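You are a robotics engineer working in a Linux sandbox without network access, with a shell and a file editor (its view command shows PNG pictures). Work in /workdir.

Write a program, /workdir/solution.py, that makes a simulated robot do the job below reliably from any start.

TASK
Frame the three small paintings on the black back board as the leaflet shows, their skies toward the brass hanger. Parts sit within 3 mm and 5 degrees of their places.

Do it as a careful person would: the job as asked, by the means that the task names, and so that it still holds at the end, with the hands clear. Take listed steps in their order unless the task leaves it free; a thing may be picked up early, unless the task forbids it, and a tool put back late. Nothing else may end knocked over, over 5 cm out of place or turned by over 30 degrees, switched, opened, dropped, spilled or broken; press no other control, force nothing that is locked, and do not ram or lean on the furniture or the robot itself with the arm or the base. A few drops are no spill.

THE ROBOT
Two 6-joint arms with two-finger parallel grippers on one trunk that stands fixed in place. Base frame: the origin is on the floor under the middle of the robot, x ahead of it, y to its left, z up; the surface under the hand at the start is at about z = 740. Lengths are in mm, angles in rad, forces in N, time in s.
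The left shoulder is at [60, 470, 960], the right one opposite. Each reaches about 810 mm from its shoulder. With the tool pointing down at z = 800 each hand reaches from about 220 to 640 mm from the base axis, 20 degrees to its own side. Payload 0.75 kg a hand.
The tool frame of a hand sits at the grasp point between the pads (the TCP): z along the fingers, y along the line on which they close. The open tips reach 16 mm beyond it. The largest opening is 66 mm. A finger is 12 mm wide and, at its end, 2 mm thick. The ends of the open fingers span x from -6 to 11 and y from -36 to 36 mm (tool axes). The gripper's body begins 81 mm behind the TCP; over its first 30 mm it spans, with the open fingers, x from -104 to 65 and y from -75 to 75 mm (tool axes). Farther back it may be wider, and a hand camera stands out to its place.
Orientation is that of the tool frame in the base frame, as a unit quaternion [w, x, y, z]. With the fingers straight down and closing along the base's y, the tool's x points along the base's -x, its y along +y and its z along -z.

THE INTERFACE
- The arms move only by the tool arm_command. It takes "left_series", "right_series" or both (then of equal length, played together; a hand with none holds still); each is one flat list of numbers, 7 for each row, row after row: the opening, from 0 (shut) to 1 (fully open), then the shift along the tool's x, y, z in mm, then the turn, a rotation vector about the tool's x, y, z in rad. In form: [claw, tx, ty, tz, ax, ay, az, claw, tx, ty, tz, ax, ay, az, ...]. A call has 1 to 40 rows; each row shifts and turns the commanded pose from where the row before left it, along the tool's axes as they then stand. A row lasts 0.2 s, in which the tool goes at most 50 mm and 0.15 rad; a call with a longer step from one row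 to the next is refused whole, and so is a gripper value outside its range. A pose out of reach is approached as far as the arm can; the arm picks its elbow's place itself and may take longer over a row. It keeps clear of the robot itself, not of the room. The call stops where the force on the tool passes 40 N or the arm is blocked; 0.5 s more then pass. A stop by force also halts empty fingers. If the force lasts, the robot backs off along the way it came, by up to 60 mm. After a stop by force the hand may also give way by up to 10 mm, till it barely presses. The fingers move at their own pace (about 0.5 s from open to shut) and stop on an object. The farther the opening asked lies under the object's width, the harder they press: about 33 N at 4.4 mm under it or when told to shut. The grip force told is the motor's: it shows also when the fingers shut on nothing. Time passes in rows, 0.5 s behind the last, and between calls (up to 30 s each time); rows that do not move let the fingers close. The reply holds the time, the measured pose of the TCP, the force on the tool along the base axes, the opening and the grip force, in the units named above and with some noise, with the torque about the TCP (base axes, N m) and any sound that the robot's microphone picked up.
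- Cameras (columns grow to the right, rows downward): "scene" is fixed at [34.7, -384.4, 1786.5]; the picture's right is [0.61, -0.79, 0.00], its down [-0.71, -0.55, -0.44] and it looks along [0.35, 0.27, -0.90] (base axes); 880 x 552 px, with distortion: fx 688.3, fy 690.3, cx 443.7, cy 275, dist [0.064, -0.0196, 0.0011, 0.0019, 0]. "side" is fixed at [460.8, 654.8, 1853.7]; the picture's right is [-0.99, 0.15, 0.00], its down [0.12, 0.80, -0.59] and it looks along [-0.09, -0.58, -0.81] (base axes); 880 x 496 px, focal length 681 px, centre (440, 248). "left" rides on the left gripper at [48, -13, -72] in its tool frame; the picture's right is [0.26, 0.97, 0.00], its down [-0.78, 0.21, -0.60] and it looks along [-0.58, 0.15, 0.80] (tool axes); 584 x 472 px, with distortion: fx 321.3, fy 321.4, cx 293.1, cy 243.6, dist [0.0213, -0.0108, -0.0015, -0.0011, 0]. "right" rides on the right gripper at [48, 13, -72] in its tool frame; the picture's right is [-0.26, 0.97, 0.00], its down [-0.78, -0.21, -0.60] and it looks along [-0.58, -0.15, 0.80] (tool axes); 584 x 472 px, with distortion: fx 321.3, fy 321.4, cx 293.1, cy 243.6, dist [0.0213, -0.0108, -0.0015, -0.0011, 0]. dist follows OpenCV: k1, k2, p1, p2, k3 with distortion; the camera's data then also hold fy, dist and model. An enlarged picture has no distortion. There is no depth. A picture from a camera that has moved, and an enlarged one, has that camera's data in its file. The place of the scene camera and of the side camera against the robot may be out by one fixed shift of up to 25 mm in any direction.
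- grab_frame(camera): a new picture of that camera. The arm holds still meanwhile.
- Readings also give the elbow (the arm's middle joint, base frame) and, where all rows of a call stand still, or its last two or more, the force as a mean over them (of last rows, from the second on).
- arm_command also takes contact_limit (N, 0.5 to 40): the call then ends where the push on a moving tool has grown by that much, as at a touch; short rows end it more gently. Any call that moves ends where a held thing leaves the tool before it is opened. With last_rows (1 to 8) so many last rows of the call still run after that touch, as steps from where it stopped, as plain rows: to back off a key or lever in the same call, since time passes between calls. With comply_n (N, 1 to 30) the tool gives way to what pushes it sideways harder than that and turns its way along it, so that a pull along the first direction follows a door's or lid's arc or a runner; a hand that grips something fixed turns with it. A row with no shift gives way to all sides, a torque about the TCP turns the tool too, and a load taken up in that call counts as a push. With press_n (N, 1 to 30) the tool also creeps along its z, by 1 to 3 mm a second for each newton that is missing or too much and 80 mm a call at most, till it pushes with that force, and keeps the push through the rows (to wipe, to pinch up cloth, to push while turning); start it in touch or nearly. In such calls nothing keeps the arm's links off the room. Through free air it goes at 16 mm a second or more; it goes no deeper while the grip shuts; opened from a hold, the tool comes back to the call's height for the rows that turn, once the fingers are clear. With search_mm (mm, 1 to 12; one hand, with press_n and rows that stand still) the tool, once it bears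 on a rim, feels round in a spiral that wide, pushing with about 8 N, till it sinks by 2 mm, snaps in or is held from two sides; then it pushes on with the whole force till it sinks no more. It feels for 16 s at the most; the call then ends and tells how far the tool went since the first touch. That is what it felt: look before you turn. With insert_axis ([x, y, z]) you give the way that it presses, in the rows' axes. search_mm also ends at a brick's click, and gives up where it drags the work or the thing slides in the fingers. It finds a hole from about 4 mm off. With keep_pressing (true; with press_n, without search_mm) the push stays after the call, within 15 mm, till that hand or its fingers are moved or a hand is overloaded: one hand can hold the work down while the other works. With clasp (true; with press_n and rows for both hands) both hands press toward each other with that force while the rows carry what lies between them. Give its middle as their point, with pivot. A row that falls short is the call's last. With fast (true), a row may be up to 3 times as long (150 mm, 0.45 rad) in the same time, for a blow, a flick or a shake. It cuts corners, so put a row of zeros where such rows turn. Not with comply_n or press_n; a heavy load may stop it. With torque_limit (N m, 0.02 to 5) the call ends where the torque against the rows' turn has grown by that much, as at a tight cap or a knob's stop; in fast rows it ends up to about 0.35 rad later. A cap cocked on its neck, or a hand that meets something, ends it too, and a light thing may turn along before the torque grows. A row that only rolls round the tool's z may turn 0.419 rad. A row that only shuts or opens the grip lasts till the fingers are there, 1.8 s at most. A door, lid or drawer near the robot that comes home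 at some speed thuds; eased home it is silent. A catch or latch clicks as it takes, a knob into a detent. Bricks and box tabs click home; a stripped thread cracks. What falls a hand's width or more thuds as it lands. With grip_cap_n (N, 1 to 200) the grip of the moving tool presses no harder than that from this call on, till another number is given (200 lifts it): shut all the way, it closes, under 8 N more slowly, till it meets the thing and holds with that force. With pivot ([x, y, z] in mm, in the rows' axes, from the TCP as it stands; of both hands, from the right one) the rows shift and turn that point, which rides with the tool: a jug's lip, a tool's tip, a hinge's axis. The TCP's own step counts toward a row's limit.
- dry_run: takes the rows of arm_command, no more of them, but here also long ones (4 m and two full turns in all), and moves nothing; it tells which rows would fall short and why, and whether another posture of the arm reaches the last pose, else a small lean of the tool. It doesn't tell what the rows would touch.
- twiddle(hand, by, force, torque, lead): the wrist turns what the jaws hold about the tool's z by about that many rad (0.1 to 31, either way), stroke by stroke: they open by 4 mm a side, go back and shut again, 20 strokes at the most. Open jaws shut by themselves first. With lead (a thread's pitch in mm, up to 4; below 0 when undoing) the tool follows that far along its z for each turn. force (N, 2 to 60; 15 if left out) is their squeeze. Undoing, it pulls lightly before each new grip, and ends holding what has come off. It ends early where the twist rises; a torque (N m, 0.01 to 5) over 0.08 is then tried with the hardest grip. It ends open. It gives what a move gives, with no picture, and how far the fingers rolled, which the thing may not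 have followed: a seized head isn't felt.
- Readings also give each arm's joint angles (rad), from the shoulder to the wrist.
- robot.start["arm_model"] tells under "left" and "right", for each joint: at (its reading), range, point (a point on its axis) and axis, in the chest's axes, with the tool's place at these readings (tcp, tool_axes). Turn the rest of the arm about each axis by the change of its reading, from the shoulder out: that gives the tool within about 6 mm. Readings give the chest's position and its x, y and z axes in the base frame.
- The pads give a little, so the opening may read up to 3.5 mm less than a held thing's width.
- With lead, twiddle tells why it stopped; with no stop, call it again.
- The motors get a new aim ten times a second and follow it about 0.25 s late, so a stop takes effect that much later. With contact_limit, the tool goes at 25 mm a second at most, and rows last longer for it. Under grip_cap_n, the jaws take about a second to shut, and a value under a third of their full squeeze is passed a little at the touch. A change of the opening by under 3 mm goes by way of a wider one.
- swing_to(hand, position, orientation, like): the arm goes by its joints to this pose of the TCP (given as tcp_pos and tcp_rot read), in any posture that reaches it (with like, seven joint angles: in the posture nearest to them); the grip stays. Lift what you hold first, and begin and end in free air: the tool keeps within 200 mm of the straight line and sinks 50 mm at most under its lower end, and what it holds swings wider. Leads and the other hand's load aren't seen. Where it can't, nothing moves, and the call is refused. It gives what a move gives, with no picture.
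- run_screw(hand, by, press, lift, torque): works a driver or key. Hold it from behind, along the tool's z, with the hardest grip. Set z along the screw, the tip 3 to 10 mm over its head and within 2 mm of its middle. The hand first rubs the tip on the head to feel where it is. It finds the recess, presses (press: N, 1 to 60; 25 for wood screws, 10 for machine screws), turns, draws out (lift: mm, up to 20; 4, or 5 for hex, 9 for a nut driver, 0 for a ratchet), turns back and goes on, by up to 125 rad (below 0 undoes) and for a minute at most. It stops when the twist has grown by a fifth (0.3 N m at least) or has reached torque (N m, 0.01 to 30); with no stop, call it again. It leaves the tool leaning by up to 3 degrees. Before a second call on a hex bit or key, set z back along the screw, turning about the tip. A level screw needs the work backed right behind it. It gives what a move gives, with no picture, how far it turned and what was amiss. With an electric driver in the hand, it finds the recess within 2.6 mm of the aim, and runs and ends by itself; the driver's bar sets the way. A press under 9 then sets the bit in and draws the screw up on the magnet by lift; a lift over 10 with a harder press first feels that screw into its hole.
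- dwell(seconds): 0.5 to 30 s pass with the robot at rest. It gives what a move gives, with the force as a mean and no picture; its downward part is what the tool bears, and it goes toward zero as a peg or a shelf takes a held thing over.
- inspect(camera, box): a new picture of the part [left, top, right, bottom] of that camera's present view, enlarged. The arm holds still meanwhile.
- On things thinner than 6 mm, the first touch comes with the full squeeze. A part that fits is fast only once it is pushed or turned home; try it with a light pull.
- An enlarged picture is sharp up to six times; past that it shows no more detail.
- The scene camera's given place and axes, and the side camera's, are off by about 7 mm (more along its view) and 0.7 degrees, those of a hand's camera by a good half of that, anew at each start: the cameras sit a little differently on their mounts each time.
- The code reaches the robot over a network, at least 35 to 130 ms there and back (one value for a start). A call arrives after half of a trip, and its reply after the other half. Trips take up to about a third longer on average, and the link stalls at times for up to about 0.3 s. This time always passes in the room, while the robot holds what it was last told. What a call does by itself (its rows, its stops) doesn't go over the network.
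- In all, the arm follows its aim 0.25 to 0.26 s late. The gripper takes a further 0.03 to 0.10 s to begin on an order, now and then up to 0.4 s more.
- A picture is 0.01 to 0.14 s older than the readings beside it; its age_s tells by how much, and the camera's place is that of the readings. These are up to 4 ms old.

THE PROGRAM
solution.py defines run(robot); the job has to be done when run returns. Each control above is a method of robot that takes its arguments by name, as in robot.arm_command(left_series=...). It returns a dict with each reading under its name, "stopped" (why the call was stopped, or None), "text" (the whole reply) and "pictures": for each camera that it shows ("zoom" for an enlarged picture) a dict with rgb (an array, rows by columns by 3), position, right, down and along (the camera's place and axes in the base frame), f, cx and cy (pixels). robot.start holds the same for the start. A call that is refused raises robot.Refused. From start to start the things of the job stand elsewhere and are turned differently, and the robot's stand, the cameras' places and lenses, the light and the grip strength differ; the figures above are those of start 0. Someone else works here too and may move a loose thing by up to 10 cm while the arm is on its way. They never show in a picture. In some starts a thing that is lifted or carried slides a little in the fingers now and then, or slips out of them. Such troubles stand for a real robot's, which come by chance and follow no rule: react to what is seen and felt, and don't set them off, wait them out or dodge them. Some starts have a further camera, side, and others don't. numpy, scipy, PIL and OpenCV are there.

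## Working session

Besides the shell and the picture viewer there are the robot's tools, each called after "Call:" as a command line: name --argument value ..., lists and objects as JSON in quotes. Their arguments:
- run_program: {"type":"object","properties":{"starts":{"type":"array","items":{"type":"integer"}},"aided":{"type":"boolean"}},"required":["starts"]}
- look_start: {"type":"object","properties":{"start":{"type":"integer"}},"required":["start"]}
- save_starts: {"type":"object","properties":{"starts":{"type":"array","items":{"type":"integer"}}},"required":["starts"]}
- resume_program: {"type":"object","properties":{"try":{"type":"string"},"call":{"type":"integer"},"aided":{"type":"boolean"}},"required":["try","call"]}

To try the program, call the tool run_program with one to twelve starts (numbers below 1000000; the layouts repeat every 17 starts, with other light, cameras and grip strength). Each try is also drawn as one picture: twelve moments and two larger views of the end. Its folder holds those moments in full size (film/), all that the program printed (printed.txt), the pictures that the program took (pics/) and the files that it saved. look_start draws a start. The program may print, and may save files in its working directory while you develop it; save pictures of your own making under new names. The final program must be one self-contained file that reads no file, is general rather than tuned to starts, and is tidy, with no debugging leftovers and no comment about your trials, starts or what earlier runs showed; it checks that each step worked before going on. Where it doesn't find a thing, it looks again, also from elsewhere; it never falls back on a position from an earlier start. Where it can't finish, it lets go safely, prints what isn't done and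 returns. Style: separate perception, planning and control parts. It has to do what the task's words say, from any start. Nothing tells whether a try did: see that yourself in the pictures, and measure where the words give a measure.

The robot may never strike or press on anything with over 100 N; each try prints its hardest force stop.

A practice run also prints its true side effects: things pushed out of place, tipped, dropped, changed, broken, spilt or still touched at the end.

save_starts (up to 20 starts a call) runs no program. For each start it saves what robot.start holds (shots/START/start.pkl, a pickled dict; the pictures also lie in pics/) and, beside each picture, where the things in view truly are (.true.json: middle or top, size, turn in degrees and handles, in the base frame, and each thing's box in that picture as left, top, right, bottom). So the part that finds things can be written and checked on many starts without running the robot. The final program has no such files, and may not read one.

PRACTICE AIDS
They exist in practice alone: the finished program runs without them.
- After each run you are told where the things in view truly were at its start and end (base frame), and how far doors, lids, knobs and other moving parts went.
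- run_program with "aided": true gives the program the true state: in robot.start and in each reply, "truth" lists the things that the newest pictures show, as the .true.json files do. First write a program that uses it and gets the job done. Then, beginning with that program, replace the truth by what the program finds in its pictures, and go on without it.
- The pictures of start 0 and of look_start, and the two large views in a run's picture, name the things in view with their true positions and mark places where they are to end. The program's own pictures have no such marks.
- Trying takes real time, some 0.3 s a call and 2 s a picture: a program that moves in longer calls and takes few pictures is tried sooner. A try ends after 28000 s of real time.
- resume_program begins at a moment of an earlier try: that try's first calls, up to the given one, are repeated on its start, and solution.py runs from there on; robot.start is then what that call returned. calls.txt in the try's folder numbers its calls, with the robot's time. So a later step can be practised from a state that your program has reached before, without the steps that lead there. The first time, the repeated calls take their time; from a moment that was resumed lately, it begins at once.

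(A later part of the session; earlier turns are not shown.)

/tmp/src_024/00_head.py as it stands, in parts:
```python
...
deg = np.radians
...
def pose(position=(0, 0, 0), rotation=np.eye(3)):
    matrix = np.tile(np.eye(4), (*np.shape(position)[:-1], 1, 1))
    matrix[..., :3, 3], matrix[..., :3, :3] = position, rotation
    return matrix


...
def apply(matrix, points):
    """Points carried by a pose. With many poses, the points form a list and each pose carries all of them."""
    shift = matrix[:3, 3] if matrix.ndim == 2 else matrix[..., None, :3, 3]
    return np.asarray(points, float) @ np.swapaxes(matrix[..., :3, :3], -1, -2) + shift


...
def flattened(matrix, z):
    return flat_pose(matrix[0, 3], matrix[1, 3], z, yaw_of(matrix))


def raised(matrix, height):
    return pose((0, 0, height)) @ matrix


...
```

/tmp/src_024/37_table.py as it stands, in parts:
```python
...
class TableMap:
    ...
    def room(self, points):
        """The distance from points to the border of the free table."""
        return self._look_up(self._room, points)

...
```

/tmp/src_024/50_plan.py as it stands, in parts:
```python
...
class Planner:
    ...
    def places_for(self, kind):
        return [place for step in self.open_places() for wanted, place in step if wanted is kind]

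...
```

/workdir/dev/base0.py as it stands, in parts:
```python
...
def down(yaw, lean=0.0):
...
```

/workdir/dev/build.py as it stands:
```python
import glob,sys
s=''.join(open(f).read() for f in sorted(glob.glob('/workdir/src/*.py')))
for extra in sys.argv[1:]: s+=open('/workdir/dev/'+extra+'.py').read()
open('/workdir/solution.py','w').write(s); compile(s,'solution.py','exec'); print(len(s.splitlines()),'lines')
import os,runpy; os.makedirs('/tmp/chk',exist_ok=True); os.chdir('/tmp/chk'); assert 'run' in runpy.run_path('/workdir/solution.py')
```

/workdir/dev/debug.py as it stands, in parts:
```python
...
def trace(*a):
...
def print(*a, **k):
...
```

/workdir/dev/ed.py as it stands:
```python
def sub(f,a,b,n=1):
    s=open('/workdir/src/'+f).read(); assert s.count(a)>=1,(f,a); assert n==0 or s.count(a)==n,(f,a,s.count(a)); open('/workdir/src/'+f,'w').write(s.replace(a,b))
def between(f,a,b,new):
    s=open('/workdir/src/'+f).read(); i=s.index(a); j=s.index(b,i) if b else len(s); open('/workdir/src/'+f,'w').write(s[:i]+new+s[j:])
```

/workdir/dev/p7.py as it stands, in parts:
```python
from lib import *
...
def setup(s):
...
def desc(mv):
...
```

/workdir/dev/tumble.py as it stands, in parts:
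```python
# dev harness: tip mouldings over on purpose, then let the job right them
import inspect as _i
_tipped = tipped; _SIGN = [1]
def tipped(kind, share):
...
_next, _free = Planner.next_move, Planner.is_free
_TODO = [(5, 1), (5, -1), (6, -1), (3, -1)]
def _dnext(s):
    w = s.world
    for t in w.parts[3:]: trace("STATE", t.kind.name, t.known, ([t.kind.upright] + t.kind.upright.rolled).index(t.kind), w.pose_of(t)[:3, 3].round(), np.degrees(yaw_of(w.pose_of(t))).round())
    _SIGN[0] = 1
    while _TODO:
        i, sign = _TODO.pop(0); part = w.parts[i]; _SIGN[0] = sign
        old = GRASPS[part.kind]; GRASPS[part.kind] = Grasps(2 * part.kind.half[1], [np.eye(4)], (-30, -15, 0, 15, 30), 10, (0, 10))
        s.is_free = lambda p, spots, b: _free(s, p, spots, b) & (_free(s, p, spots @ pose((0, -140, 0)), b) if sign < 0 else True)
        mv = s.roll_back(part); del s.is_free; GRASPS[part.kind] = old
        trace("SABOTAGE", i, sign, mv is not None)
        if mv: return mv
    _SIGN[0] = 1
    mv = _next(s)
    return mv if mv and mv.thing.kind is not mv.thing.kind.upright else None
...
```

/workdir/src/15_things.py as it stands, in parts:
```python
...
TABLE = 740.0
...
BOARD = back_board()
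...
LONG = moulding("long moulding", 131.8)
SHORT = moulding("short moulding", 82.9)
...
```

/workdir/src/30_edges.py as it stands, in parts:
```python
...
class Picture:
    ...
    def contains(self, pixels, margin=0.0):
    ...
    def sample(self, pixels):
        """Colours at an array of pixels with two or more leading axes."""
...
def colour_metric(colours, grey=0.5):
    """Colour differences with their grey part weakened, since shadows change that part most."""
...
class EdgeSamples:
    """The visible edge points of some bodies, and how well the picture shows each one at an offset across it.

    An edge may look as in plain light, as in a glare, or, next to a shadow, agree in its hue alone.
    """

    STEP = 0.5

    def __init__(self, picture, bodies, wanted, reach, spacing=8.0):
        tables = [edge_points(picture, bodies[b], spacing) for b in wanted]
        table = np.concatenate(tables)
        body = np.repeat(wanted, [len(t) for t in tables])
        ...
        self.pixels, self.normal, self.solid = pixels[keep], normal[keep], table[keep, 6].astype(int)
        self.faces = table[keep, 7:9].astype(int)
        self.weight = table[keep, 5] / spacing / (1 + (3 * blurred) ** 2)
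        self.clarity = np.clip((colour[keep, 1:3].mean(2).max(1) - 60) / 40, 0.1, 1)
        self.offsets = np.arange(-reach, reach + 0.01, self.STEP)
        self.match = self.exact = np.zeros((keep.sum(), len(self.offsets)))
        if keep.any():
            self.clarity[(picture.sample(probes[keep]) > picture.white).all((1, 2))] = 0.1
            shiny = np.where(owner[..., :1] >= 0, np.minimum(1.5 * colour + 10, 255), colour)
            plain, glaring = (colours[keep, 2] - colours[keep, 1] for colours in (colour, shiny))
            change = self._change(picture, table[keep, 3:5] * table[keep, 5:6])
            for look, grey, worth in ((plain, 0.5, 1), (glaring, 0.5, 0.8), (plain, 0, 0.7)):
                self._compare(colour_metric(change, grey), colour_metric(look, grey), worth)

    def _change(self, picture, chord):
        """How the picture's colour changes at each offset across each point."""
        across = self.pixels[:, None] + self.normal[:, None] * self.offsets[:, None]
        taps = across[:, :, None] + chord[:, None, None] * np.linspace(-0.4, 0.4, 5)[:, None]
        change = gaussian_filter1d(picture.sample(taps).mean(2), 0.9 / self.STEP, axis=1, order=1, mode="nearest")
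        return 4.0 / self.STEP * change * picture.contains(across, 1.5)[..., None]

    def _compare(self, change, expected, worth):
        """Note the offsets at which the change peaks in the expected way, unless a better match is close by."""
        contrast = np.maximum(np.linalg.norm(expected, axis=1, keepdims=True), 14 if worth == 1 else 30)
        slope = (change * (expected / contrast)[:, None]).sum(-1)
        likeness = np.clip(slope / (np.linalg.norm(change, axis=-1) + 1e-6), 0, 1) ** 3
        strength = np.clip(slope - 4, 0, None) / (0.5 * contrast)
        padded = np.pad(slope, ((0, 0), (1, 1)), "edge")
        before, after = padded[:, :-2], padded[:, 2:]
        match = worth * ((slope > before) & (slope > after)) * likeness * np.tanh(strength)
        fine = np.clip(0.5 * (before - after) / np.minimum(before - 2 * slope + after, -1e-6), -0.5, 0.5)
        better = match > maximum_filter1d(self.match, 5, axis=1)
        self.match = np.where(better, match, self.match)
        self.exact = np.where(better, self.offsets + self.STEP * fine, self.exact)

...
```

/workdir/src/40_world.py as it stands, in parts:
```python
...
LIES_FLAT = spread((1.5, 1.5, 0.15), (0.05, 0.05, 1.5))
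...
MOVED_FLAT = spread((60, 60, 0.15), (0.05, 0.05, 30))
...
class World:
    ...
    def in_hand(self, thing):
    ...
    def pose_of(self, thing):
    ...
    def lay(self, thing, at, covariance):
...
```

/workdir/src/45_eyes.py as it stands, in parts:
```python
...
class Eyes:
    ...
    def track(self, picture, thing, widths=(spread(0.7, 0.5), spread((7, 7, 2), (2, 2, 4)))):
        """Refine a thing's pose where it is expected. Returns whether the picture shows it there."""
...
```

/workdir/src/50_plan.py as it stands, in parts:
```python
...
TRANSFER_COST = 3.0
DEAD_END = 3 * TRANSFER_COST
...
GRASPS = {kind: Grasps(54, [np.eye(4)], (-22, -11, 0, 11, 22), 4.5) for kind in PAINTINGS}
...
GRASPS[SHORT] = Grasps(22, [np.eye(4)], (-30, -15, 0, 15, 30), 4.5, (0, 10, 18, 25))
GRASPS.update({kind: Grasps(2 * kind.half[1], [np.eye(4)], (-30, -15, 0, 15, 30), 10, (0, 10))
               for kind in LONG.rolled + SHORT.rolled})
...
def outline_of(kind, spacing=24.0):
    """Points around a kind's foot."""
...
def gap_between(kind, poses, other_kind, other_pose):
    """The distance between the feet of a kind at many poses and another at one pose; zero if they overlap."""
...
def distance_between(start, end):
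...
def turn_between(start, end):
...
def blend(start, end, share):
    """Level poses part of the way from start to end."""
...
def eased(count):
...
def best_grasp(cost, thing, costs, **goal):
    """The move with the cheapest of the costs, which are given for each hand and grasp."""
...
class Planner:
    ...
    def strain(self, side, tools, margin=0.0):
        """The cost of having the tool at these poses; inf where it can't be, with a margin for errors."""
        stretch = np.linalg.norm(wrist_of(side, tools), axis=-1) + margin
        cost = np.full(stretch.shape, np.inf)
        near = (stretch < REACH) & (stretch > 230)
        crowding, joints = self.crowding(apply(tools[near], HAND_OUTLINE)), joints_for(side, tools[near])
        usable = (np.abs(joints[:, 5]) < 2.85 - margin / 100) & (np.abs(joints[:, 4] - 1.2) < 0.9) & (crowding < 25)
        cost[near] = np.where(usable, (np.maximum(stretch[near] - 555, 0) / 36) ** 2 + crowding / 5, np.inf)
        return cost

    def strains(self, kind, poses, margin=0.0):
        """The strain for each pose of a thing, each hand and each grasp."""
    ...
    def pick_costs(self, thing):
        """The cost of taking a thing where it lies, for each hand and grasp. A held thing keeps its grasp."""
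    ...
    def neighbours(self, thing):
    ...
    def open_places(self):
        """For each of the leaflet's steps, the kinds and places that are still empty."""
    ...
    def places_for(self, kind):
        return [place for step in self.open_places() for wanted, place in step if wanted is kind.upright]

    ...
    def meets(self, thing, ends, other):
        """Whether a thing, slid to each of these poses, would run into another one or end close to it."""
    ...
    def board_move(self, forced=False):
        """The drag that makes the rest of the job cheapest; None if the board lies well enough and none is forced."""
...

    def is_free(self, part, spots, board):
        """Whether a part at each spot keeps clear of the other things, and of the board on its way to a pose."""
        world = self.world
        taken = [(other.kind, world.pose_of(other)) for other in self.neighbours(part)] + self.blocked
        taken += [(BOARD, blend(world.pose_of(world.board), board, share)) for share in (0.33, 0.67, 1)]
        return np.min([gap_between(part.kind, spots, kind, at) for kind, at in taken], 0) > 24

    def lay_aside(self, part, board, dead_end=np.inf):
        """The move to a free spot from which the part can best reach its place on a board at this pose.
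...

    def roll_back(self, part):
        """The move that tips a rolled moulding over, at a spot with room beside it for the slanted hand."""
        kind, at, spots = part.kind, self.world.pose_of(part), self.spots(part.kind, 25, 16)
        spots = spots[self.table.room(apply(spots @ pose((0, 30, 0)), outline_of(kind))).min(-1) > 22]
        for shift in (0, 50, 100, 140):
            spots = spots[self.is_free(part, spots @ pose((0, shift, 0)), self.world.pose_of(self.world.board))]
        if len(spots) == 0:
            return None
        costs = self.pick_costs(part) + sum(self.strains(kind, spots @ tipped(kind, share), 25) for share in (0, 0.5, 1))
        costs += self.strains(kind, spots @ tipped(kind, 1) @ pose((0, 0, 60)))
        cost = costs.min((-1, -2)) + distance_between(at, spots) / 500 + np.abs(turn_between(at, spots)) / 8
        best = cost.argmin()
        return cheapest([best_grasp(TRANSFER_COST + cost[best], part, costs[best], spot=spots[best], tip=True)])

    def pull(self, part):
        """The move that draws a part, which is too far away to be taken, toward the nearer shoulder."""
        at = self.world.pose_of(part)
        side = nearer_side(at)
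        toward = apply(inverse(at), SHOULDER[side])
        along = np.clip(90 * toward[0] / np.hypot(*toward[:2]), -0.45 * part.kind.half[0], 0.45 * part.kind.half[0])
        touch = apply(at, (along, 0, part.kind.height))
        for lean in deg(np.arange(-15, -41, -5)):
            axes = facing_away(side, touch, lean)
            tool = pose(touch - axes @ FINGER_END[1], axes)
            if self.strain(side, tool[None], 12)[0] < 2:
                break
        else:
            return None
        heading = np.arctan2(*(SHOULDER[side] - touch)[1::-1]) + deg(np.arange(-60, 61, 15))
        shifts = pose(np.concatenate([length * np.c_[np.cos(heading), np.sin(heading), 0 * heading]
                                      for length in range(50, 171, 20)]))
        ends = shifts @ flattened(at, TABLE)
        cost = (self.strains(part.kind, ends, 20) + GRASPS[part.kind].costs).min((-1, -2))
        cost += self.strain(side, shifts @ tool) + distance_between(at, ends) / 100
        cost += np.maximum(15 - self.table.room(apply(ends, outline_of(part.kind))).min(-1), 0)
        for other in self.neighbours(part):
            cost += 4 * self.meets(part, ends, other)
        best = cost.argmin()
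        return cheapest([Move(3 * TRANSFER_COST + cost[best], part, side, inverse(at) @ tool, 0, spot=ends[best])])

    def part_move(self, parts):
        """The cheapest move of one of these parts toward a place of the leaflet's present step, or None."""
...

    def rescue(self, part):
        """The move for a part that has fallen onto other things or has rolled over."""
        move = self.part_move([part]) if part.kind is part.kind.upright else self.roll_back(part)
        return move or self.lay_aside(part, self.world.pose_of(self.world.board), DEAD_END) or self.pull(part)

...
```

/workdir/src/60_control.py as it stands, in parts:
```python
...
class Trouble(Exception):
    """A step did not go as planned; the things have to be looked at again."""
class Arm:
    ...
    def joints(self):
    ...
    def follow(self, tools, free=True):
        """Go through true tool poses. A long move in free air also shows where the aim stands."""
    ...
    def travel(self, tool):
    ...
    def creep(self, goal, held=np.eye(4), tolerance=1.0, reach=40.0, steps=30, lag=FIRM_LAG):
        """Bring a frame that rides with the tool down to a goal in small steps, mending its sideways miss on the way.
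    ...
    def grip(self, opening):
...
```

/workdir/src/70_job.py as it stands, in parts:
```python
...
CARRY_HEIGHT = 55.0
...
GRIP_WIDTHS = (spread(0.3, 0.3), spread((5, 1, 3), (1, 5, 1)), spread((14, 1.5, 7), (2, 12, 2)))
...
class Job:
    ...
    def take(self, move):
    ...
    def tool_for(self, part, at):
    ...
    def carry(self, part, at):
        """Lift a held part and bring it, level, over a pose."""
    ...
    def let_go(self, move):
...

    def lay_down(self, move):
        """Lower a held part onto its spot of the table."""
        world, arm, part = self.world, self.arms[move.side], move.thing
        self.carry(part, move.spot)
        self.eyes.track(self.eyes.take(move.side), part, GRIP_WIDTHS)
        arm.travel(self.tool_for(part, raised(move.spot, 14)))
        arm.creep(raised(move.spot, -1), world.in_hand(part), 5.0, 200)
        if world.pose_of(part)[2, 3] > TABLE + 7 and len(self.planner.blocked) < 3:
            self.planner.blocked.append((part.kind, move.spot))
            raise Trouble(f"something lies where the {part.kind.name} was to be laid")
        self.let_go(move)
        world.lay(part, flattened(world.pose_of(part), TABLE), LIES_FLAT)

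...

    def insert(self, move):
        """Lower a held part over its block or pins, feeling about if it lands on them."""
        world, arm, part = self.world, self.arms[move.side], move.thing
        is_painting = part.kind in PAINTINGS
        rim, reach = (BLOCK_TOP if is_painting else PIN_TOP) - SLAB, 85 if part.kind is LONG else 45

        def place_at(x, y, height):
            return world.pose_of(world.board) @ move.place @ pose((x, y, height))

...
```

View /workdir/runs/026_start42/film.png

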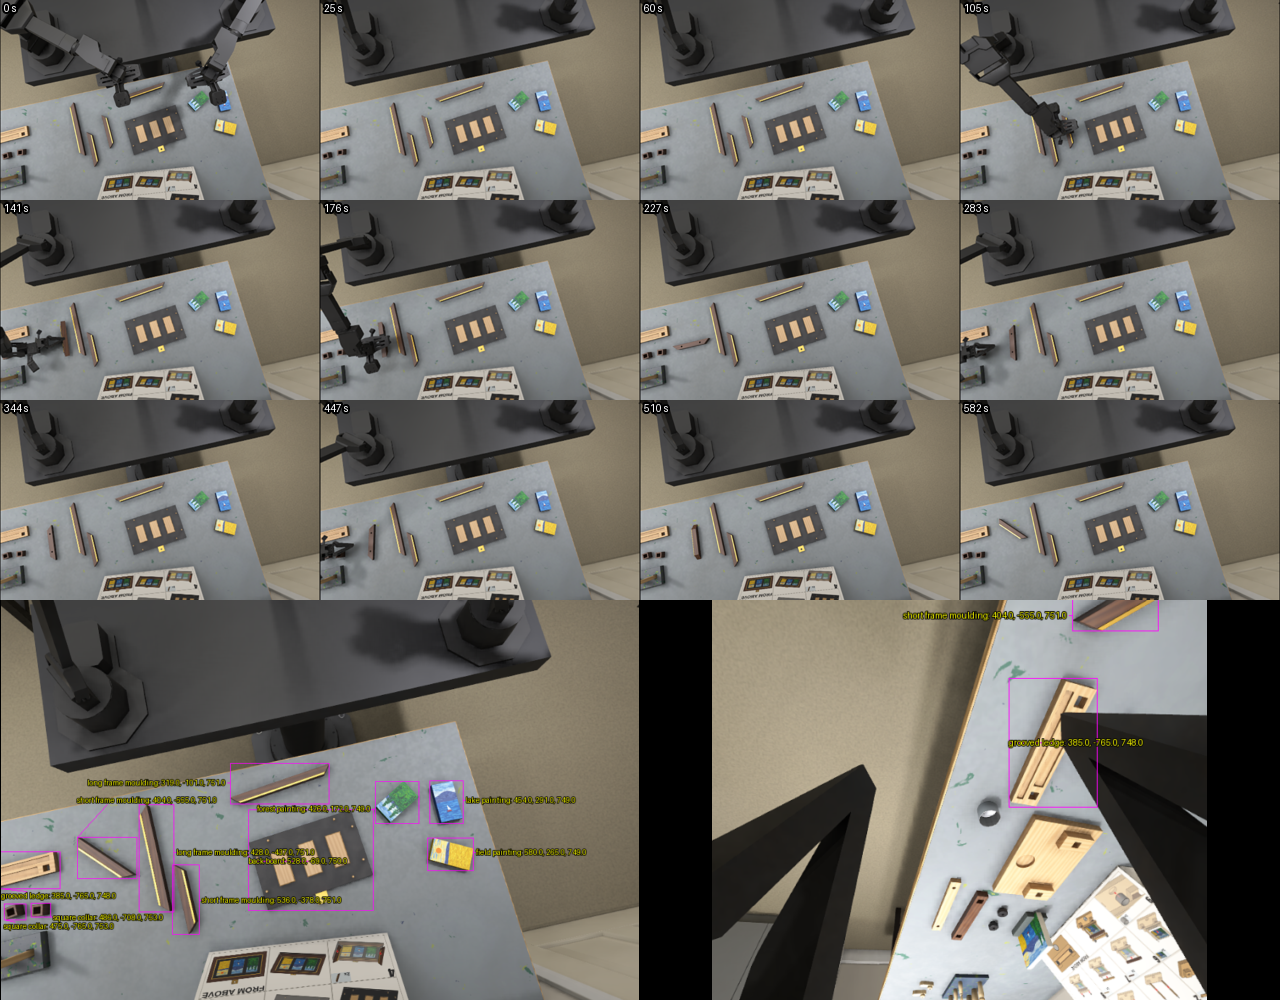

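```bash
cd /workdir && python3 - <<'E'
import sys; sys.path.insert(0,'dev')
from ed import *
sub('50_plan.py','''        usable = (np.abs(joints[:, 5]) < 2.85 - margin / 100) & (np.abs(joints[:, 4] - 1.2) < 0.9) & (crowding < 25)
''','''        usable = (np.abs(joints[:, 3:] - (0, 1.2, 0)) < (1.3, 0.9, 2.85 - margin / 100)).all(1) & (crowding < 25)
''')
between('50_plan.py','        spots = spots[self.table.room(apply(spots @ pose((0, 30','        cost = costs.min((-1, -2))','''        for shift in (0, 40, 80, 120):
            beside = spots @ pose((0, shift, 0))
            on_table = self.table.room(apply(beside, outline_of(kind))).min(-1) > 22
            spots = spots[on_table & self.is_free(part, beside, self.world.pose_of(self.world.board))]
        if len(spots) == 0:
            return None
        tilted = spots @ tipped(kind, 1)
        stages = (spots, spots @ tipped(kind, 0.5), tilted, raised(tilted @ pose((0, 0, 50)), 70))
        costs = self.pick_costs(part) + sum(self.strains(kind, stage, 20) for stage in stages)
''')
between('50_plan.py','    def rescue(',None,'''    def leaflet_move(self):
        """The next move of the leaflet's present step; it may be one that brings the board to a better pose."""
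        world = self.world
        due = [part for part in world.parts if part.loose and part.kind in dict(self.open_places()[0])]
        if not due:
            return None
        move = None if world.seated else self.board_move()
        move = move or self.part_move(due) or self.board_move(forced=True)
        if move and move.thing is world.board:
            in_the_way = [part for part in self.neighbours(world.board) if self.meets(world.board, move.spot, part)]
            return next(filter(None, (self.lay_aside(part, move.spot, DEAD_END) for part in in_the_way)), move)
        return move

    def options(self):
        """Moves, or None in their stead, by urgency. Parts that have fallen come first, from the top down."""
        world = self.world
        for part in sorted(filter(world.perched, world.parts), key=lambda part: -world.pose_of(part)[2, 3]):
            yield self.part_move([part]) or self.lay_aside(part, world.pose_of(world.board), DEAD_END)
        rolled = [part for part in world.parts if part.loose and part.kind is not part.kind.upright]
        yield from map(self.roll_back, rolled)
        yield self.leaflet_move()
        yield self.part_move(rolled)

    def next_move(self):
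        """What to do next, or None if nothing helps."""
        return next(filter(None, self.options()), None)
''')
between('70_job.py','    def lay_down(','    def insert(','''    def lower(self, move, goal):
        """Lower a held part the last of its way to the table."""
        world, part = self.world, move.thing
        self.arms[move.side].creep(goal, world.in_hand(part), 5.0, 200)
        if world.pose_of(part)[2, 3] > goal[2, 3] + 8 and len(self.planner.blocked) < 3:
            self.planner.blocked.append((part.kind, move.spot))
            raise Trouble(f"something lies where the {part.kind.name} was to be laid")

    def lay_down(self, move):
        world, arm, part = self.world, self.arms[move.side], move.thing
        self.carry(part, move.spot)
        self.eyes.track(self.eyes.take(move.side), part, GRIP_WIDTHS)
        arm.travel(self.tool_for(part, raised(move.spot, 14)))
        self.lower(move, raised(move.spot, -1))
        self.let_go(move)
        world.lay(part, flattened(world.pose_of(part), TABLE), LIES_FLAT)

    def tip_over(self, move):
        """Tip a held moulding over its edge till it falls on by itself, and draw the fingers out."""
        world, arm, part = self.world, self.arms[move.side], move.thing
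        self.carry(part, move.spot)
        arm.follow([self.tool_for(part, raised(move.spot @ tipped(part.kind, share), CARRY_HEIGHT - 35 * share))
                    for share in eased(18)])
        self.lower(move, move.spot @ tipped(part.kind, 1))
        world.lay(part, move.spot, MOVED_FLAT)
        part.known, self.survey_due = False, True
        arm.grip(move.width + 6)
        arm.follow([arm.tool @ pose((0, 0, -50 * share)) for share in eased(14)])

''')
s=open('dev/tumble.py').read()
s=s.replace("_TODO = [(5, 1), (5, -1), (6, -1), (3, -1)]","_TODO = [(5, 1), (6, -1), (3, -1)]")
a=s.index("        s.is_free ="); b=s.index('        trace("SABOTAGE"')
s=s[:a]+'''        src = _SRC.replace("(0, shift, 0)", "(0, %d * shift, 0)" % sign); ns = {}; exec(src, globals(), ns)
        mv = ns["roll_back"](s, part); GRASPS[part.kind] = old
'''+s[b:]
p=open('src/50_plan.py').read(); import textwrap
s=s.replace("import inspect as _i","_SRC = "+repr(textwrap.dedent(p[p.index('    def roll_back'):p.index('    def pull(')])))
open('dev/tumble.py','w').write(s)
E
python3 dev/build.py debug tumble; cat > dev/p8.py <<'E'
from p7 import *
# can every moulding be rolled back, early and late in the job?
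for s in range(17,34):
    out=[]
    for late in (0,1):
        w,p=setup(s)
        if late:
            for i in range(20):
                mv=p.next_move()
                if mv.thing.kind is LONG and mv.place is not None: break
                if mv.place is not None: mv.thing.place=mv.place
                else: w.lay(mv.thing,mv.spot,LIES_FLAT)
        for part in w.parts[3:]:
            k=part.kind; part.kind=k.rolled[s%3]; mv=p.roll_back(part); part.kind=k
            out.append('-' if mv is None else '%s%.1f'%(mv.side[0],mv.cost))
    print(s,*out,flush=True)
E
cd dev; timeout 550 python3 p8.py
```

```text
2168 lines
17 r9.0 r3.3 r3.7 r3.6 l4.0 r3.3 r3.7 r3.6
18 - r3.1 r3.6 r3.7 l4.1 r3.1 r3.4 r3.7
19 - r3.1 - r3.0 - r3.1 - r3.0
20 r4.2 r3.3 r3.6 r3.1 l3.0 r3.3 r3.6 r3.1
21 - - r3.8 r3.8 - - r5.0 -
22 - r3.7 - r3.2 - r3.7 - r3.2
23 r4.8 r3.4 r3.3 r3.6 l3.6 r3.4 r3.3 r3.6
24 r4.2 r3.4 r3.5 r3.6 r3.6 r3.4 r3.5 r3.6
25 - - r8.0 - - - r3.1 -
26 r3.9 r3.4 r3.3 r3.5 r3.7 r3.5 r3.1 r3.5
27 - - - r3.2 l4.3 - - r3.2
28 - - r4.4 r3.2 l3.7 - - r3.2
29 - r3.0 r3.6 r3.2 - r3.0 r3.6 r3.2
30 r3.8 r3.5 r3.4 r3.2 r3.8 r3.5 r3.3 r3.2
31 - r3.2 r4.3 - l4.7 - - -
32 - r3.2 r3.6 r3.2 - - r3.6 r3.4
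33 r5.6 r3.3 r3.5 r3.5 r4.2 r3.3 r3.2 r3.5
```

```bash
cd /workdir && python3 - <<'E'
import sys; sys.path.insert(0,'dev')
from ed import *
sub('50_plan.py','(-30, -15, 0, 15, 30), 10, (0, 10))','(-30, -15, 0, 15, 30), 10, (0, 10, 18, 25))')
sub('50_plan.py','''stage, 20) for stage in stages)
''','''stage, 10) for stage in stages)
        costs[..., np.abs(GRASPS[kind].tools[:, 2, 0]) > np.sin(deg(11))] = np.inf
''')
E
cat > dev/p8.py <<'E'
from p7 import *
import copy
# is the job finished if a moulding lies rolled, late in the job?
def play(w,p,stop=lambda mv:False):
    line=''
    for i in range(14):
        if not p.open_places(): return line
        mv=p.next_move()
        if mv is None: return line+' STUCK'
        if stop(mv): return line
        line+=' '+('PULL' if mv.width==0 else 'TIP' if mv.tip else '')+desc(mv)
        if mv.place is not None: mv.thing.place=mv.place
        else: w.lay(mv.thing,mv.spot,LIES_FLAT)
        if mv.tip: mv.thing.kind=mv.thing.kind.upright; w.lay(mv.thing,mv.spot@pose((0,20,0)),LIES_FLAT)
    return line+' LOOP'
for s in map(int,sys.argv[1:]):
    w,p=setup(s); play(w,p,lambda mv:mv.thing.kind is LONG and mv.place is not None)
    keep=[(t,t.kind,t.place,w.value[t].copy()) for t in w.things]
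    for part in w.parts[3:]:
        for t,k,pl,v in keep: t.kind,t.place,w.value[t]=k,pl,v
        part.kind=part.kind.rolled[s%2]; l=play(w,p,lambda mv:all(t.kind is t.kind.upright for t in w.parts))
        print(s,l,flush=True)
E
cd dev; (python3 p8.py 19 21 22 25 > /tmp/a.txt &  python3 p8.py 27 28 29 31 32 > /tmp/b.txt; wait); cat /tmp/a.txt /tmp/b.txt | cut -c1-220
```

```text
19  loR+0 TIPloR+0->(290,-535,-67)
19  TIPloR+0->(390,-510,180)
19  loR+0 loR+0 shR+0 PULLshR-20->(511,-167,101) TIPshR+0->(515,-310,180)
19  TIPshR+0->(490,-435,0)
21  loR+0 loR+0->(340,-385,-90) loR+0->(340,-385,-90) loR+0->(340,-385,-90) loR+0->(340,-385,-90) loR+0->(340,-385,-90) loR+0->(340,-385,-90) loR+0->(340,-385,-90) loR+0->(340,-385,-90) loR+0->(340,-385,-90) loR+0->(340,
21  loR+0 loR+0->(490,-460,158) loR+0->(490,-460,158) loR+0->(490,-460,158) loR+0->(490,-460,158) loR+0->(490,-460,158) loR+0->(490,-460,158) loR+0->(490,-460,158) loR+0->(490,-460,158) loR+0->(490,-460,158) loR+0->(490,
21  TIPshR+0->(565,-160,180)
21  loR+0 TIPshR+0->(290,-535,-90)
22  loR+0 loL+18->(365,40,90) TIPloL+0->(465,115,-23)
22  TIPloR+0->(465,-510,-158)
22  loR+0 TIPshR+0->(465,-510,-158)
22  TIPshR+0->(415,-510,0)
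25  loR+0 loR+0->(290,-260,-90) loR+0->(290,-260,-90) loR+0->(290,-260,-90) loR+0->(290,-260,-90) loR+0->(290,-260,-90) loR+0->(290,-260,-90) loR+0->(290,-260,-90) loR+0->(290,-260,-90) loR+0->(290,-260,-90) loR+0->(290,
25  loR+0 loR+0->(465,-535,-158) loR+0->(465,-535,-158) loR+0->(465,-535,-158) loR+0->(465,-535,-158) loR+0->(465,-535,-158) loR+0->(465,-535,-158) loR+0->(465,-535,-158) loR+0->(465,-535,-158) loR+0->(465,-535,-158) loR
25  TIPshR+0->(465,-285,23)
25  loR+0 loR-10 shR+0 TIPshR+0->(540,-385,23)
27  TIPloL+10->(315,190,-90)
27  loR+0 loR+0->(540,-485,45) loR+0->(540,-485,45) loR+0->(540,-485,45) loR+0->(540,-485,45) loR+0->(540,-485,45) loR+0->(540,-485,45) loR+0->(540,-485,45) loR+0->(540,-485,45) loR+0->(540,-485,45) loR+0->(540,-485,45) 
27  loR+0 loR+10 TIPshR+0->(440,-560,0)
27  TIPshR+0->(390,-485,0)
28  TIPloL+0->(415,115,-45)
28  loR+0 loR+0->(465,-560,-23) loR+0->(465,-560,-23) loR+0->(465,-560,-23) loR+0->(465,-560,-23) loR+0->(465,-560,-23) loR+0->(465,-560,-23) loR+0->(465,-560,-23) loR+0->(465,-560,-23) loR+0->(465,-560,-23) loR+0->(465,
28  loR+0 loR+0 TIPshR-10->(590,-510,180)
28  TIPshR+0->(490,-510,-23)
29  TIPloR+0->(390,-560,0)
29  TIPloR+0->(490,-385,0)
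29  TIPshR+0->(390,-435,180)
29  TIPshR+0->(490,-285,23)
31  TIPloL-10->(440,40,-45)
31  loR+0 loR+0->(465,-410,180) loR+0->(465,-410,180) loR+0->(465,-410,180) loR+0->(465,-410,180) loR+0->(465,-410,180) loR+0->(465,-410,180) loR+0->(465,-410,180) loR+0->(465,-410,180) loR+0->(465,-410,180) loR+0->(465,
31  loR+0 TIPshR-10->(490,-10,68)
31  loR+0 TIPshR-10->(415,65,-135)
32  loR+0 TIPloR+0->(565,-385,180)
32  loR+0 TIPloR+0->(565,-410,180)
32  TIPshR+0->(390,-510,0)
32  TIPshR+0->(390,-510,0)
```

```bash
cd /workdir && python3 - <<'E'
import sys; sys.path.insert(0,'dev')
from ed import *
between('50_plan.py','    def is_free(','    def pull(','''    def is_free(self, part, kind, spots, board):
        """Whether a kind at each spot keeps clear of a part's neighbours, and of the board on its way to a pose."""
        world = self.world
        taken = [(other.kind, world.pose_of(other)) for other in self.neighbours(part)] + self.blocked
        taken += [(BOARD, blend(world.pose_of(world.board), board, share)) for share in (0.33, 0.67, 1)]
        return np.min([gap_between(kind, spots, *other) for other in taken], 0) > 24

    def tipping_costs(self, part):
        """Spots for tipping a rolled moulding over, and what that costs there with each hand and grasp.

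        The slanted hand needs a strip of free table beside the moulding, about as long as a short one.
        """
        kind, board, spots = part.kind, self.world.pose_of(self.world.board), self.spots(part.kind, 25, 16)
        for strip, shift in ((kind, 0), (SHORT, 40), (SHORT, 80), (SHORT, 125)):
            beside = spots @ pose((0, shift, 0))
            on_table = self.table.room(apply(beside, outline_of(strip))).min(-1) > 20
            spots = spots[on_table & self.is_free(part, strip, beside, board)]
        tilted = spots @ tipped(kind, 1)
        stages = (spots, spots @ tipped(kind, 0.5), tilted, raised(tilted @ pose((0, 0, 50)), 70))
        leaning = np.abs(GRASPS[kind].tools[:, 2, 0]) > np.sin(deg(11))
        return spots, sum(self.strains(kind, stage, 10) for stage in stages) + np.where(leaning, np.inf, 0)

    def roll_back(self, part):
        """The move that tips a rolled moulding a quarter turn toward upright."""
        spots, costs = self.tipping_costs(part)
        return self.nearest(part, spots, self.pick_costs(part) + costs, TRANSFER_COST, tip=True)

    def lay_aside(self, part, board, dead_end=np.inf):
        """The move to a free spot from which the part can best go on: to its place on a board at this pose, or
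        to be tipped over. A spot from which it can't in one move costs as much more as the dead end says.
        """
        kind, spots = part.kind, self.spots(part.kind, 25, 16)
        spots = spots[self.is_free(part, kind, spots, board)]
        there = self.strains(kind, spots, 6)
        if kind is kind.upright:
            put = np.min([self.strains(kind, board @ place) for place in self.places_for(kind)], 0)
        else:
            put = self.tipping_costs(part)[1].min(0, initial=np.inf)
        onward = (there + GRASPS[kind].costs + np.minimum(put, dead_end)).min((-1, -2), keepdims=True)
        return self.nearest(part, spots, self.pick_costs(part) + there + onward, 2 * TRANSFER_COST)

    def nearest(self, part, spots, costs, base, tip=False):
        """The cheapest move to a spot, given the costs for each spot, hand and grasp; a short way is preferred."""
        at = self.world.pose_of(part)
        cost = costs.min((-1, -2)) + distance_between(at, spots) / 500 + np.abs(turn_between(at, spots)) / 8
        if cost.min(initial=np.inf) < np.inf:
            return best_grasp(base + cost.min(), part, costs[cost.argmin()], spot=spots[cost.argmin()], tip=tip)
        return None

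''')
sub('50_plan.py','in step if wanted is kind.upright]','in step if wanted is kind]')
p=open('src/50_plan.py').read(); import textwrap
s=open('dev/tumble.py').read(); a=s.index('_SRC = '); b=s.index('\n',a)
s=s[:a]+"_SRC = "+repr(textwrap.dedent(p[p.index('    def tipping_costs'):p.index('    def roll_back(')]))+s[b:]
s=s.replace('''mv = ns["roll_back"](s, part);''','''s.tipping_costs = lambda p: ns["tipping_costs"](s, p); mv = s.roll_back(part); del s.tipping_costs;''')
open('dev/tumble.py','w').write(s)
E
cd dev; (python3 p8.py 19 21 22 25 > /tmp/a.txt &  python3 p8.py 27 28 29 31 32 > /tmp/b.txt; wait); cat /tmp/a.txt /tmp/b.txt | cut -c1-220
```

```text
19  loR+0 TIPloR+0->(290,-510,-113)
19  TIPloR+0->(390,-510,180)
19  loR+0 loR+0 shR+0 PULLshR-20->(511,-167,101) TIPshR+0->(515,-310,180)
19  TIPshR+0->(490,-435,0)
21  loR+0 TIPloR+0->(340,-435,-113)
21  TIPloR-10->(590,-385,-158)
21  TIPshR+0->(565,-160,180)
21  loR+0 TIPshR+10->(365,-485,180)
22  loR+0 loL+18->(465,90,180) TIPloL+0->(490,165,135)
22  TIPloR+0->(540,-510,180)
22  loR+0 TIPshR+0->(465,-510,-158)
22  TIPshR+0->(415,-510,0)
25  TIPloR+0->(540,-510,180)
25  TIPloR+0->(540,-510,180)
25  TIPshR+0->(465,-310,23)
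25  loR+0 loR-10 shR+0 TIPshR+0->(540,-385,23)
27  TIPloL+10->(315,165,-90)
27  TIPloR+0->(440,-560,0)
27  loR+0 loR+10 TIPshR+0->(440,-560,0)
27  TIPshR+0->(390,-485,0)
28  TIPloL+0->(365,165,-67)
28  TIPloR+0->(590,-510,180)
28  loR+0 loR+0 TIPshR-10->(590,-510,180)
28  TIPshR+0->(490,-510,-23)
29  TIPloR+0->(390,-560,0)
29  TIPloR+0->(490,-385,0)
29  TIPshR+0->(315,-435,180)
29  TIPshR+0->(490,-285,23)
31  TIPloL-10->(440,65,-45)
31  TIPloR+0->(340,-485,-90)
31  loR+0 TIPshR-10->(490,-10,68)
31  loR+0 TIPshR-10->(415,65,-135)
32  TIPloR+0->(415,-385,180)
32  TIPloR+0->(290,-460,-90)
32  TIPshR+0->(390,-510,0)
32  TIPshR+0->(390,-510,0)
```

```bash
cd /workdir/dev && R="024_start38 024_start39 024_start40 024_start41 024_start53"; python3 t7.py /tmp/r0.pkl $R; python3 - <<'E'
from ed import *
sub('30_edges.py','''            shiny = np.where(owner[..., :1] >= 0, np.minimum(1.5 * colour + 10, 255), colour)
            plain, glaring = (colours[keep, 2] - colours[keep, 1] for colours in (colour, shiny))
            change = self._change(picture, table[keep, 3:5] * table[keep, 5:6])
            for look, grey, worth in ((plain, 0.5, 1), (glaring, 0.5, 0.8), (plain, 0, 0.7)):
                self._compare(colour_metric(change, grey), colour_metric(look, grey), worth)
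''','''            shiny = np.where(owner[..., :1] >= 0, np.minimum(1.5 * colour + 10, 255), colour)
            plain, glaring, burnt = (colours[keep, 2] - colours[keep, 1]
                                     for colours in (colour, shiny, np.minimum(1.8 * colour + 50, 255)))
            change, white = self._change(picture, table[keep, 3:5] * table[keep, 5:6])
            for look, grey, worth in ((plain, 0.5, 1), (glaring, 0.5, 0.8), (plain, 0, 0.7)):
                self._compare(colour_metric(change, grey), colour_metric(look, grey), worth)
            self._compare(colour_metric(change * white), colour_metric(burnt), 0.8)
''')
between('30_edges.py','''        """How the picture's colour changes''','    def _compare','''        """How the picture's colour changes at each offset across each point, and whether it is white near there."""
        across = self.pixels[:, None] + self.normal[:, None] * self.offsets[:, None]
        colours = picture.sample(across[:, :, None] + chord[:, None, None] * np.linspace(-0.4, 0.4, 5)[:, None]).mean(2)
        change = gaussian_filter1d(colours, 0.9 / self.STEP, axis=1, order=1, mode="nearest")
        white = maximum_filter1d((colours > 0.9 * picture.white).all(-1, keepdims=True), 13, axis=1)
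        return 4.0 / self.STEP * change * picture.contains(across, 1.5)[..., None], white

''')
sub('30_edges.py','An edge may look as in plain light, as in a glare, or, next to a shadow, agree in its hue alone.','An edge may look as in plain light, as in a glare, burnt out to white, or, by a shadow, agree in its hue alone.')
E
python3 t7.py /tmp/r1.pkl $R; python3 - <<'E'
import pickle
a,b=(pickle.load(open(f'/tmp/r{i}.pkl','rb')) for i in (0,1))
for x,y in zip(a,b):
    if abs(x[3]-y[3])>0.05 or y[3]<0.75: print(x[:3],'%.2f->%.2f'%(x[3],y[3]),x[9][:3].round(1),y[9][:3].round(1))
E
```

```text
   back   6 sup [0.93 0.95 0.99] wk [0.93 0.93 0.99] lk [0.8  0.83 0.88] | wrong sup [0.41 0.82 1.  ] lk [0.68 0.91]
  field  17 sup [0.84 0.87 0.97] wk [0.49 0.81 0.95] lk [0.62 0.64 0.75] | wrong sup [0.03 0.49 0.72] lk [0.22 0.64]
 field*  29 sup [0.72 0.87 0.96] wk [0.31 0.6  0.95] lk [0.46 0.71 0.76] | wrong sup [0.03 0.09 0.39] lk [0.25 0.36]
  fores  14 sup [0.94 0.94 0.96] wk [0.91 0.91 0.95] lk [0.65 0.69 0.76] | wrong sup [0.08 0.23 0.36] lk [0.39 0.58]
 fores*  27 sup [0.88 0.91 0.94] wk [0.84 0.89 0.93] lk [0.55 0.63 0.7 ] | wrong sup [0.11 0.15 0.2 ] lk [0.27 0.48]
   lake  13 sup [0. 1. 1.] wk [0.02 1.   1.  ] lk [0.22 0.49 0.77] | wrong sup [0.06 0.52 0.85] lk [0.3  0.87]
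  lake*  27 sup [0.91 0.94 1.  ] wk [0.86 0.93 1.  ] lk [0.31 0.54 0.72] | wrong sup [0.12 0.18 0.27] lk [0.22 0.41]
   long  30 sup [0.48 0.85 1.  ] wk [0.48 0.85 1.  ] lk [0.38 0.64 0.76] | wrong sup [0.07 0.22 0.75] lk [0.07 0.65]
  long*  75 sup [0.59 0.85 0.95] wk [0.16 0.82 0.95] lk [0.56 0.63 0.76] | wrong sup [0.1  0.47 0.8 ] lk [0.28 0.71]
  short  35 sup [0.86 0.92 1.  ] wk [0.86 0.92 1.  ] lk [0.56 0.68 0.82] | wrong sup [0.07 0.18 0.69] lk [-0.02  0.65]
 short*  52 sup [0.78 0.83 0.95] wk [0.12 0.82 0.94] lk [0.67 0.7  0.77] | wrong sup [0.06 0.49 0.78] lk [0.26 0.56]
   back   6 sup [0.93 0.95 0.99] wk [0.93 0.93 0.99] lk [0.8  0.83 0.88] | wrong sup [0.41 0.82 1.  ] lk [0.69 0.91]
  field  17 sup [0.84 0.87 0.97] wk [0.49 0.81 0.95] lk [0.62 0.64 0.75] | wrong sup [0.03 0.49 0.72] lk [0.22 0.64]
 field*  29 sup [0.72 0.87 0.96] wk [0.31 0.6  0.95] lk [0.46 0.71 0.76] | wrong sup [0.03 0.09 0.39] lk [0.25 0.36]
  fores  14 sup [0.94 0.94 0.96] wk [0.91 0.91 0.95] lk [0.65 0.69 0.76] | wrong sup [0.08 0.23 0.36] lk [0.39 0.58]
 fores*  27 sup [0.88 0.91 0.94] wk [0.84 0.89 0.93] lk [0.55 0.63 0.7 ] | wrong sup [0.11 0.15 0.2 ] lk [0.27 0.48]
   lake  13 sup [0. 1. 1.] wk [0.02 1.   1.  ] lk [0.22 0.49 0.77] | wrong sup [0.06 0.52 0.85] lk [0.3  0.87]
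  lake*  27 sup [0.91 0.94 1.  ] wk [0.86 0.91 1.  ] lk [0.31 0.54 0.72] | wrong sup [0.12 0.18 0.27] lk [0.22 0.41]
   long  30 sup [0.76 0.9  1.  ] wk [0.77 0.85 1.  ] lk [0.37 0.64 0.76] | wrong sup [0.07 0.22 0.75] lk [0.07 0.65]
  long*  75 sup [0.59 0.86 0.96] wk [0.16 0.82 0.95] lk [0.56 0.63 0.76] | wrong sup [0.1  0.47 0.8 ] lk [0.28 0.71]
  short  35 sup [0.86 0.92 1.  ] wk [0.86 0.92 1.  ] lk [0.56 0.68 0.82] | wrong sup [0.07 0.18 0.69] lk [-0.02  0.65]
 short*  52 sup [0.78 0.83 0.95] wk [0.12 0.82 0.94] lk [0.67 0.7  0.77] | wrong sup [0.06 0.49 0.78] lk [0.26 0.56]
('024_start38', 49, 'long*') 0.59->0.59 [0.2 0.3 0.6] [0.2 0.3 0.6]
('024_start38', 52, 'long*') 0.61->0.61 [0.2 0.4 0.5] [0.2 0.4 0.5]
('024_start39', 57, 'lake') 0.00->0.00 [-0.1  0.   0.1] [-0.1  0.   0.1]
('024_start39', 267, 'field*') 0.72->0.72 [-0.3  0.   0.2] [-0.3  0.   0.2]
('024_start39', 406, 'long') 0.93->1.00 [-0.4 -0.8  1.2] [-0.4 -0.8  1.2]
('024_start40', 249, 'long*') 0.69->0.69 [-0.2 -0.3 -0.3] [-0.2 -0.3 -0.3]
('024_start41', 58, 'long*') 0.91->0.96 [0.1 0.  0.4] [-0.  0. -0.]
('024_start41', 228, 'long') 0.48->0.98 [-0.7 -2.   1.2] [-0.5 -1.9  1.5]
('024_start41', 240, 'long') 0.87->1.00 [-0.3 -0.1  1.2] [-0.3 -0.   1.3]
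('024_start41', 242, 'long') 0.69->0.76 [-0.2  0.4  0.7] [-0.2  0.3  0.6]
```

```bash
cd /workdir && python3 dev/build.py debug tumble; rm -rf runs/026*/pics; df -h . | tail -1
```

```text
2180 lines
/dev/vda        252G  2.3G   79G   3% /
```

Call:
run_program --starts '[43,46]' --aided true

```text
start 43: the program ran to its end; ended at 328 s after 230 calls; force stops 0; side effects: none; picture: runs/027_start43/film.png
truly, at the start (base frame, mm): back board middle [492.0, -102.0, 750.0], turned -97.0 degrees; forest painting middle [402.0, 180.0, 749.0], turned -25.0 degrees; lake painting middle [373.0, 304.0, 749.0], turned -122.0 degrees; field painting middle [550.0, 193.0, 749.0], turned -72.0 degrees; long frame moulding middle [261.0, -55.0, 751.0], turned -87.0 degrees; long frame moulding middle [318.0, -484.0, 751.0], turned 126.0 degrees; short frame moulding middle [508.0, -276.0, 751.0], turned 3.0 degrees; short frame moulding middle [344.0, -191.0, 751.0], turned -87.0 degrees; leaflet middle [748.0, -31.0, 873.0], turned -87.0 degrees
truly, at the end (base frame, mm): back board middle [492.0, -102.0, 750.0], turned -97.0 degrees; forest painting middle [402.0, 180.0, 749.0], turned -25.0 degrees; lake painting middle [373.0, 304.0, 749.0], turned -122.0 degrees; field painting middle [550.0, 193.0, 749.0], turned -72.0 degrees; long frame moulding middle [261.0, -55.0, 751.0], turned -87.0 degrees; long frame moulding middle [318.0, -484.0, 751.0], turned 126.0 degrees; short frame moulding middle [498.0, -377.0, 751.0], turned 0.0 degrees; short frame moulding middle [521.0, -540.0, 751.0], turned 1.0 degrees; grooved ledge middle [335.0, -765.0, 748.0], turned -88.0 degrees; square collar middle [425.0, -700.0, 753.0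], turned -97.0 degrees; square collar middle [425.0, -765.0, 753.0], turned -83.0 degrees; easel post middle [525.0, -725.0, 851.0], turned -90.0 degrees; easel post middle [525.0, -795.0, 851.0], turned -90.0 degrees
[230] Not done, these parts are not in place: forest painting, lake painting

start 46: the program ran to its end; ended at 453 s after 278 calls; force stops 0; side effects: none; picture: runs/027_start46/film.png
truly, at the start (base frame, mm): back board middle [466.0, 15.0, 750.0], turned 5.0 degrees; forest painting middle [608.0, 204.0, 749.0], turned 105.0 degrees; lake painting middle [407.0, 195.0, 749.0], turned 77.0 degrees; field painting middle [519.0, 321.0, 749.0], turned -151.0 degrees; long frame moulding middle [277.0, -11.0, 751.0], turned -89.0 degrees; long frame moulding middle [489.0, -388.0, 751.0], turned -10.0 degrees; short frame moulding middle [317.0, -274.0, 751.0], turned 89.0 degrees; short frame moulding middle [446.0, -177.0, 751.0], turned 27.0 degrees
truly, at the end (base frame, mm): back board middle [466.0, 15.0, 750.0], turned 5.0 degrees; forest painting middle [608.0, 204.0, 749.0], turned 105.0 degrees; lake painting middle [407.0, 195.0, 749.0], turned 77.0 degrees; field painting middle [519.0, 321.0, 749.0], turned -151.0 degrees; long frame moulding middle [277.0, -11.0, 751.0], turned -89.0 degrees; long frame moulding middle [490.0, -364.0, 751.0], turned 1.0 degrees; short frame moulding middle [387.0, -485.0, 751.0], turned 91.0 degrees; short frame moulding middle [433.0, -266.0, 751.0], turned 23.0 degrees; grooved ledge middle [335.0, -715.0, 748.0], turned -88.0 degrees; square collar middle [425.0, -650.0, 753.0], turned -97.0 degrees; square collar middle [425.0, -715.0, 753.0], turned -83.0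 degrees; easel post middle [525.0, -675.0, 851.0], turned -90.0 degrees; easel post middle [525.0, -745.0, 851.0], turned -90.0 degrees
[278] Not done, these parts are not in place: forest painting, lake painting
```

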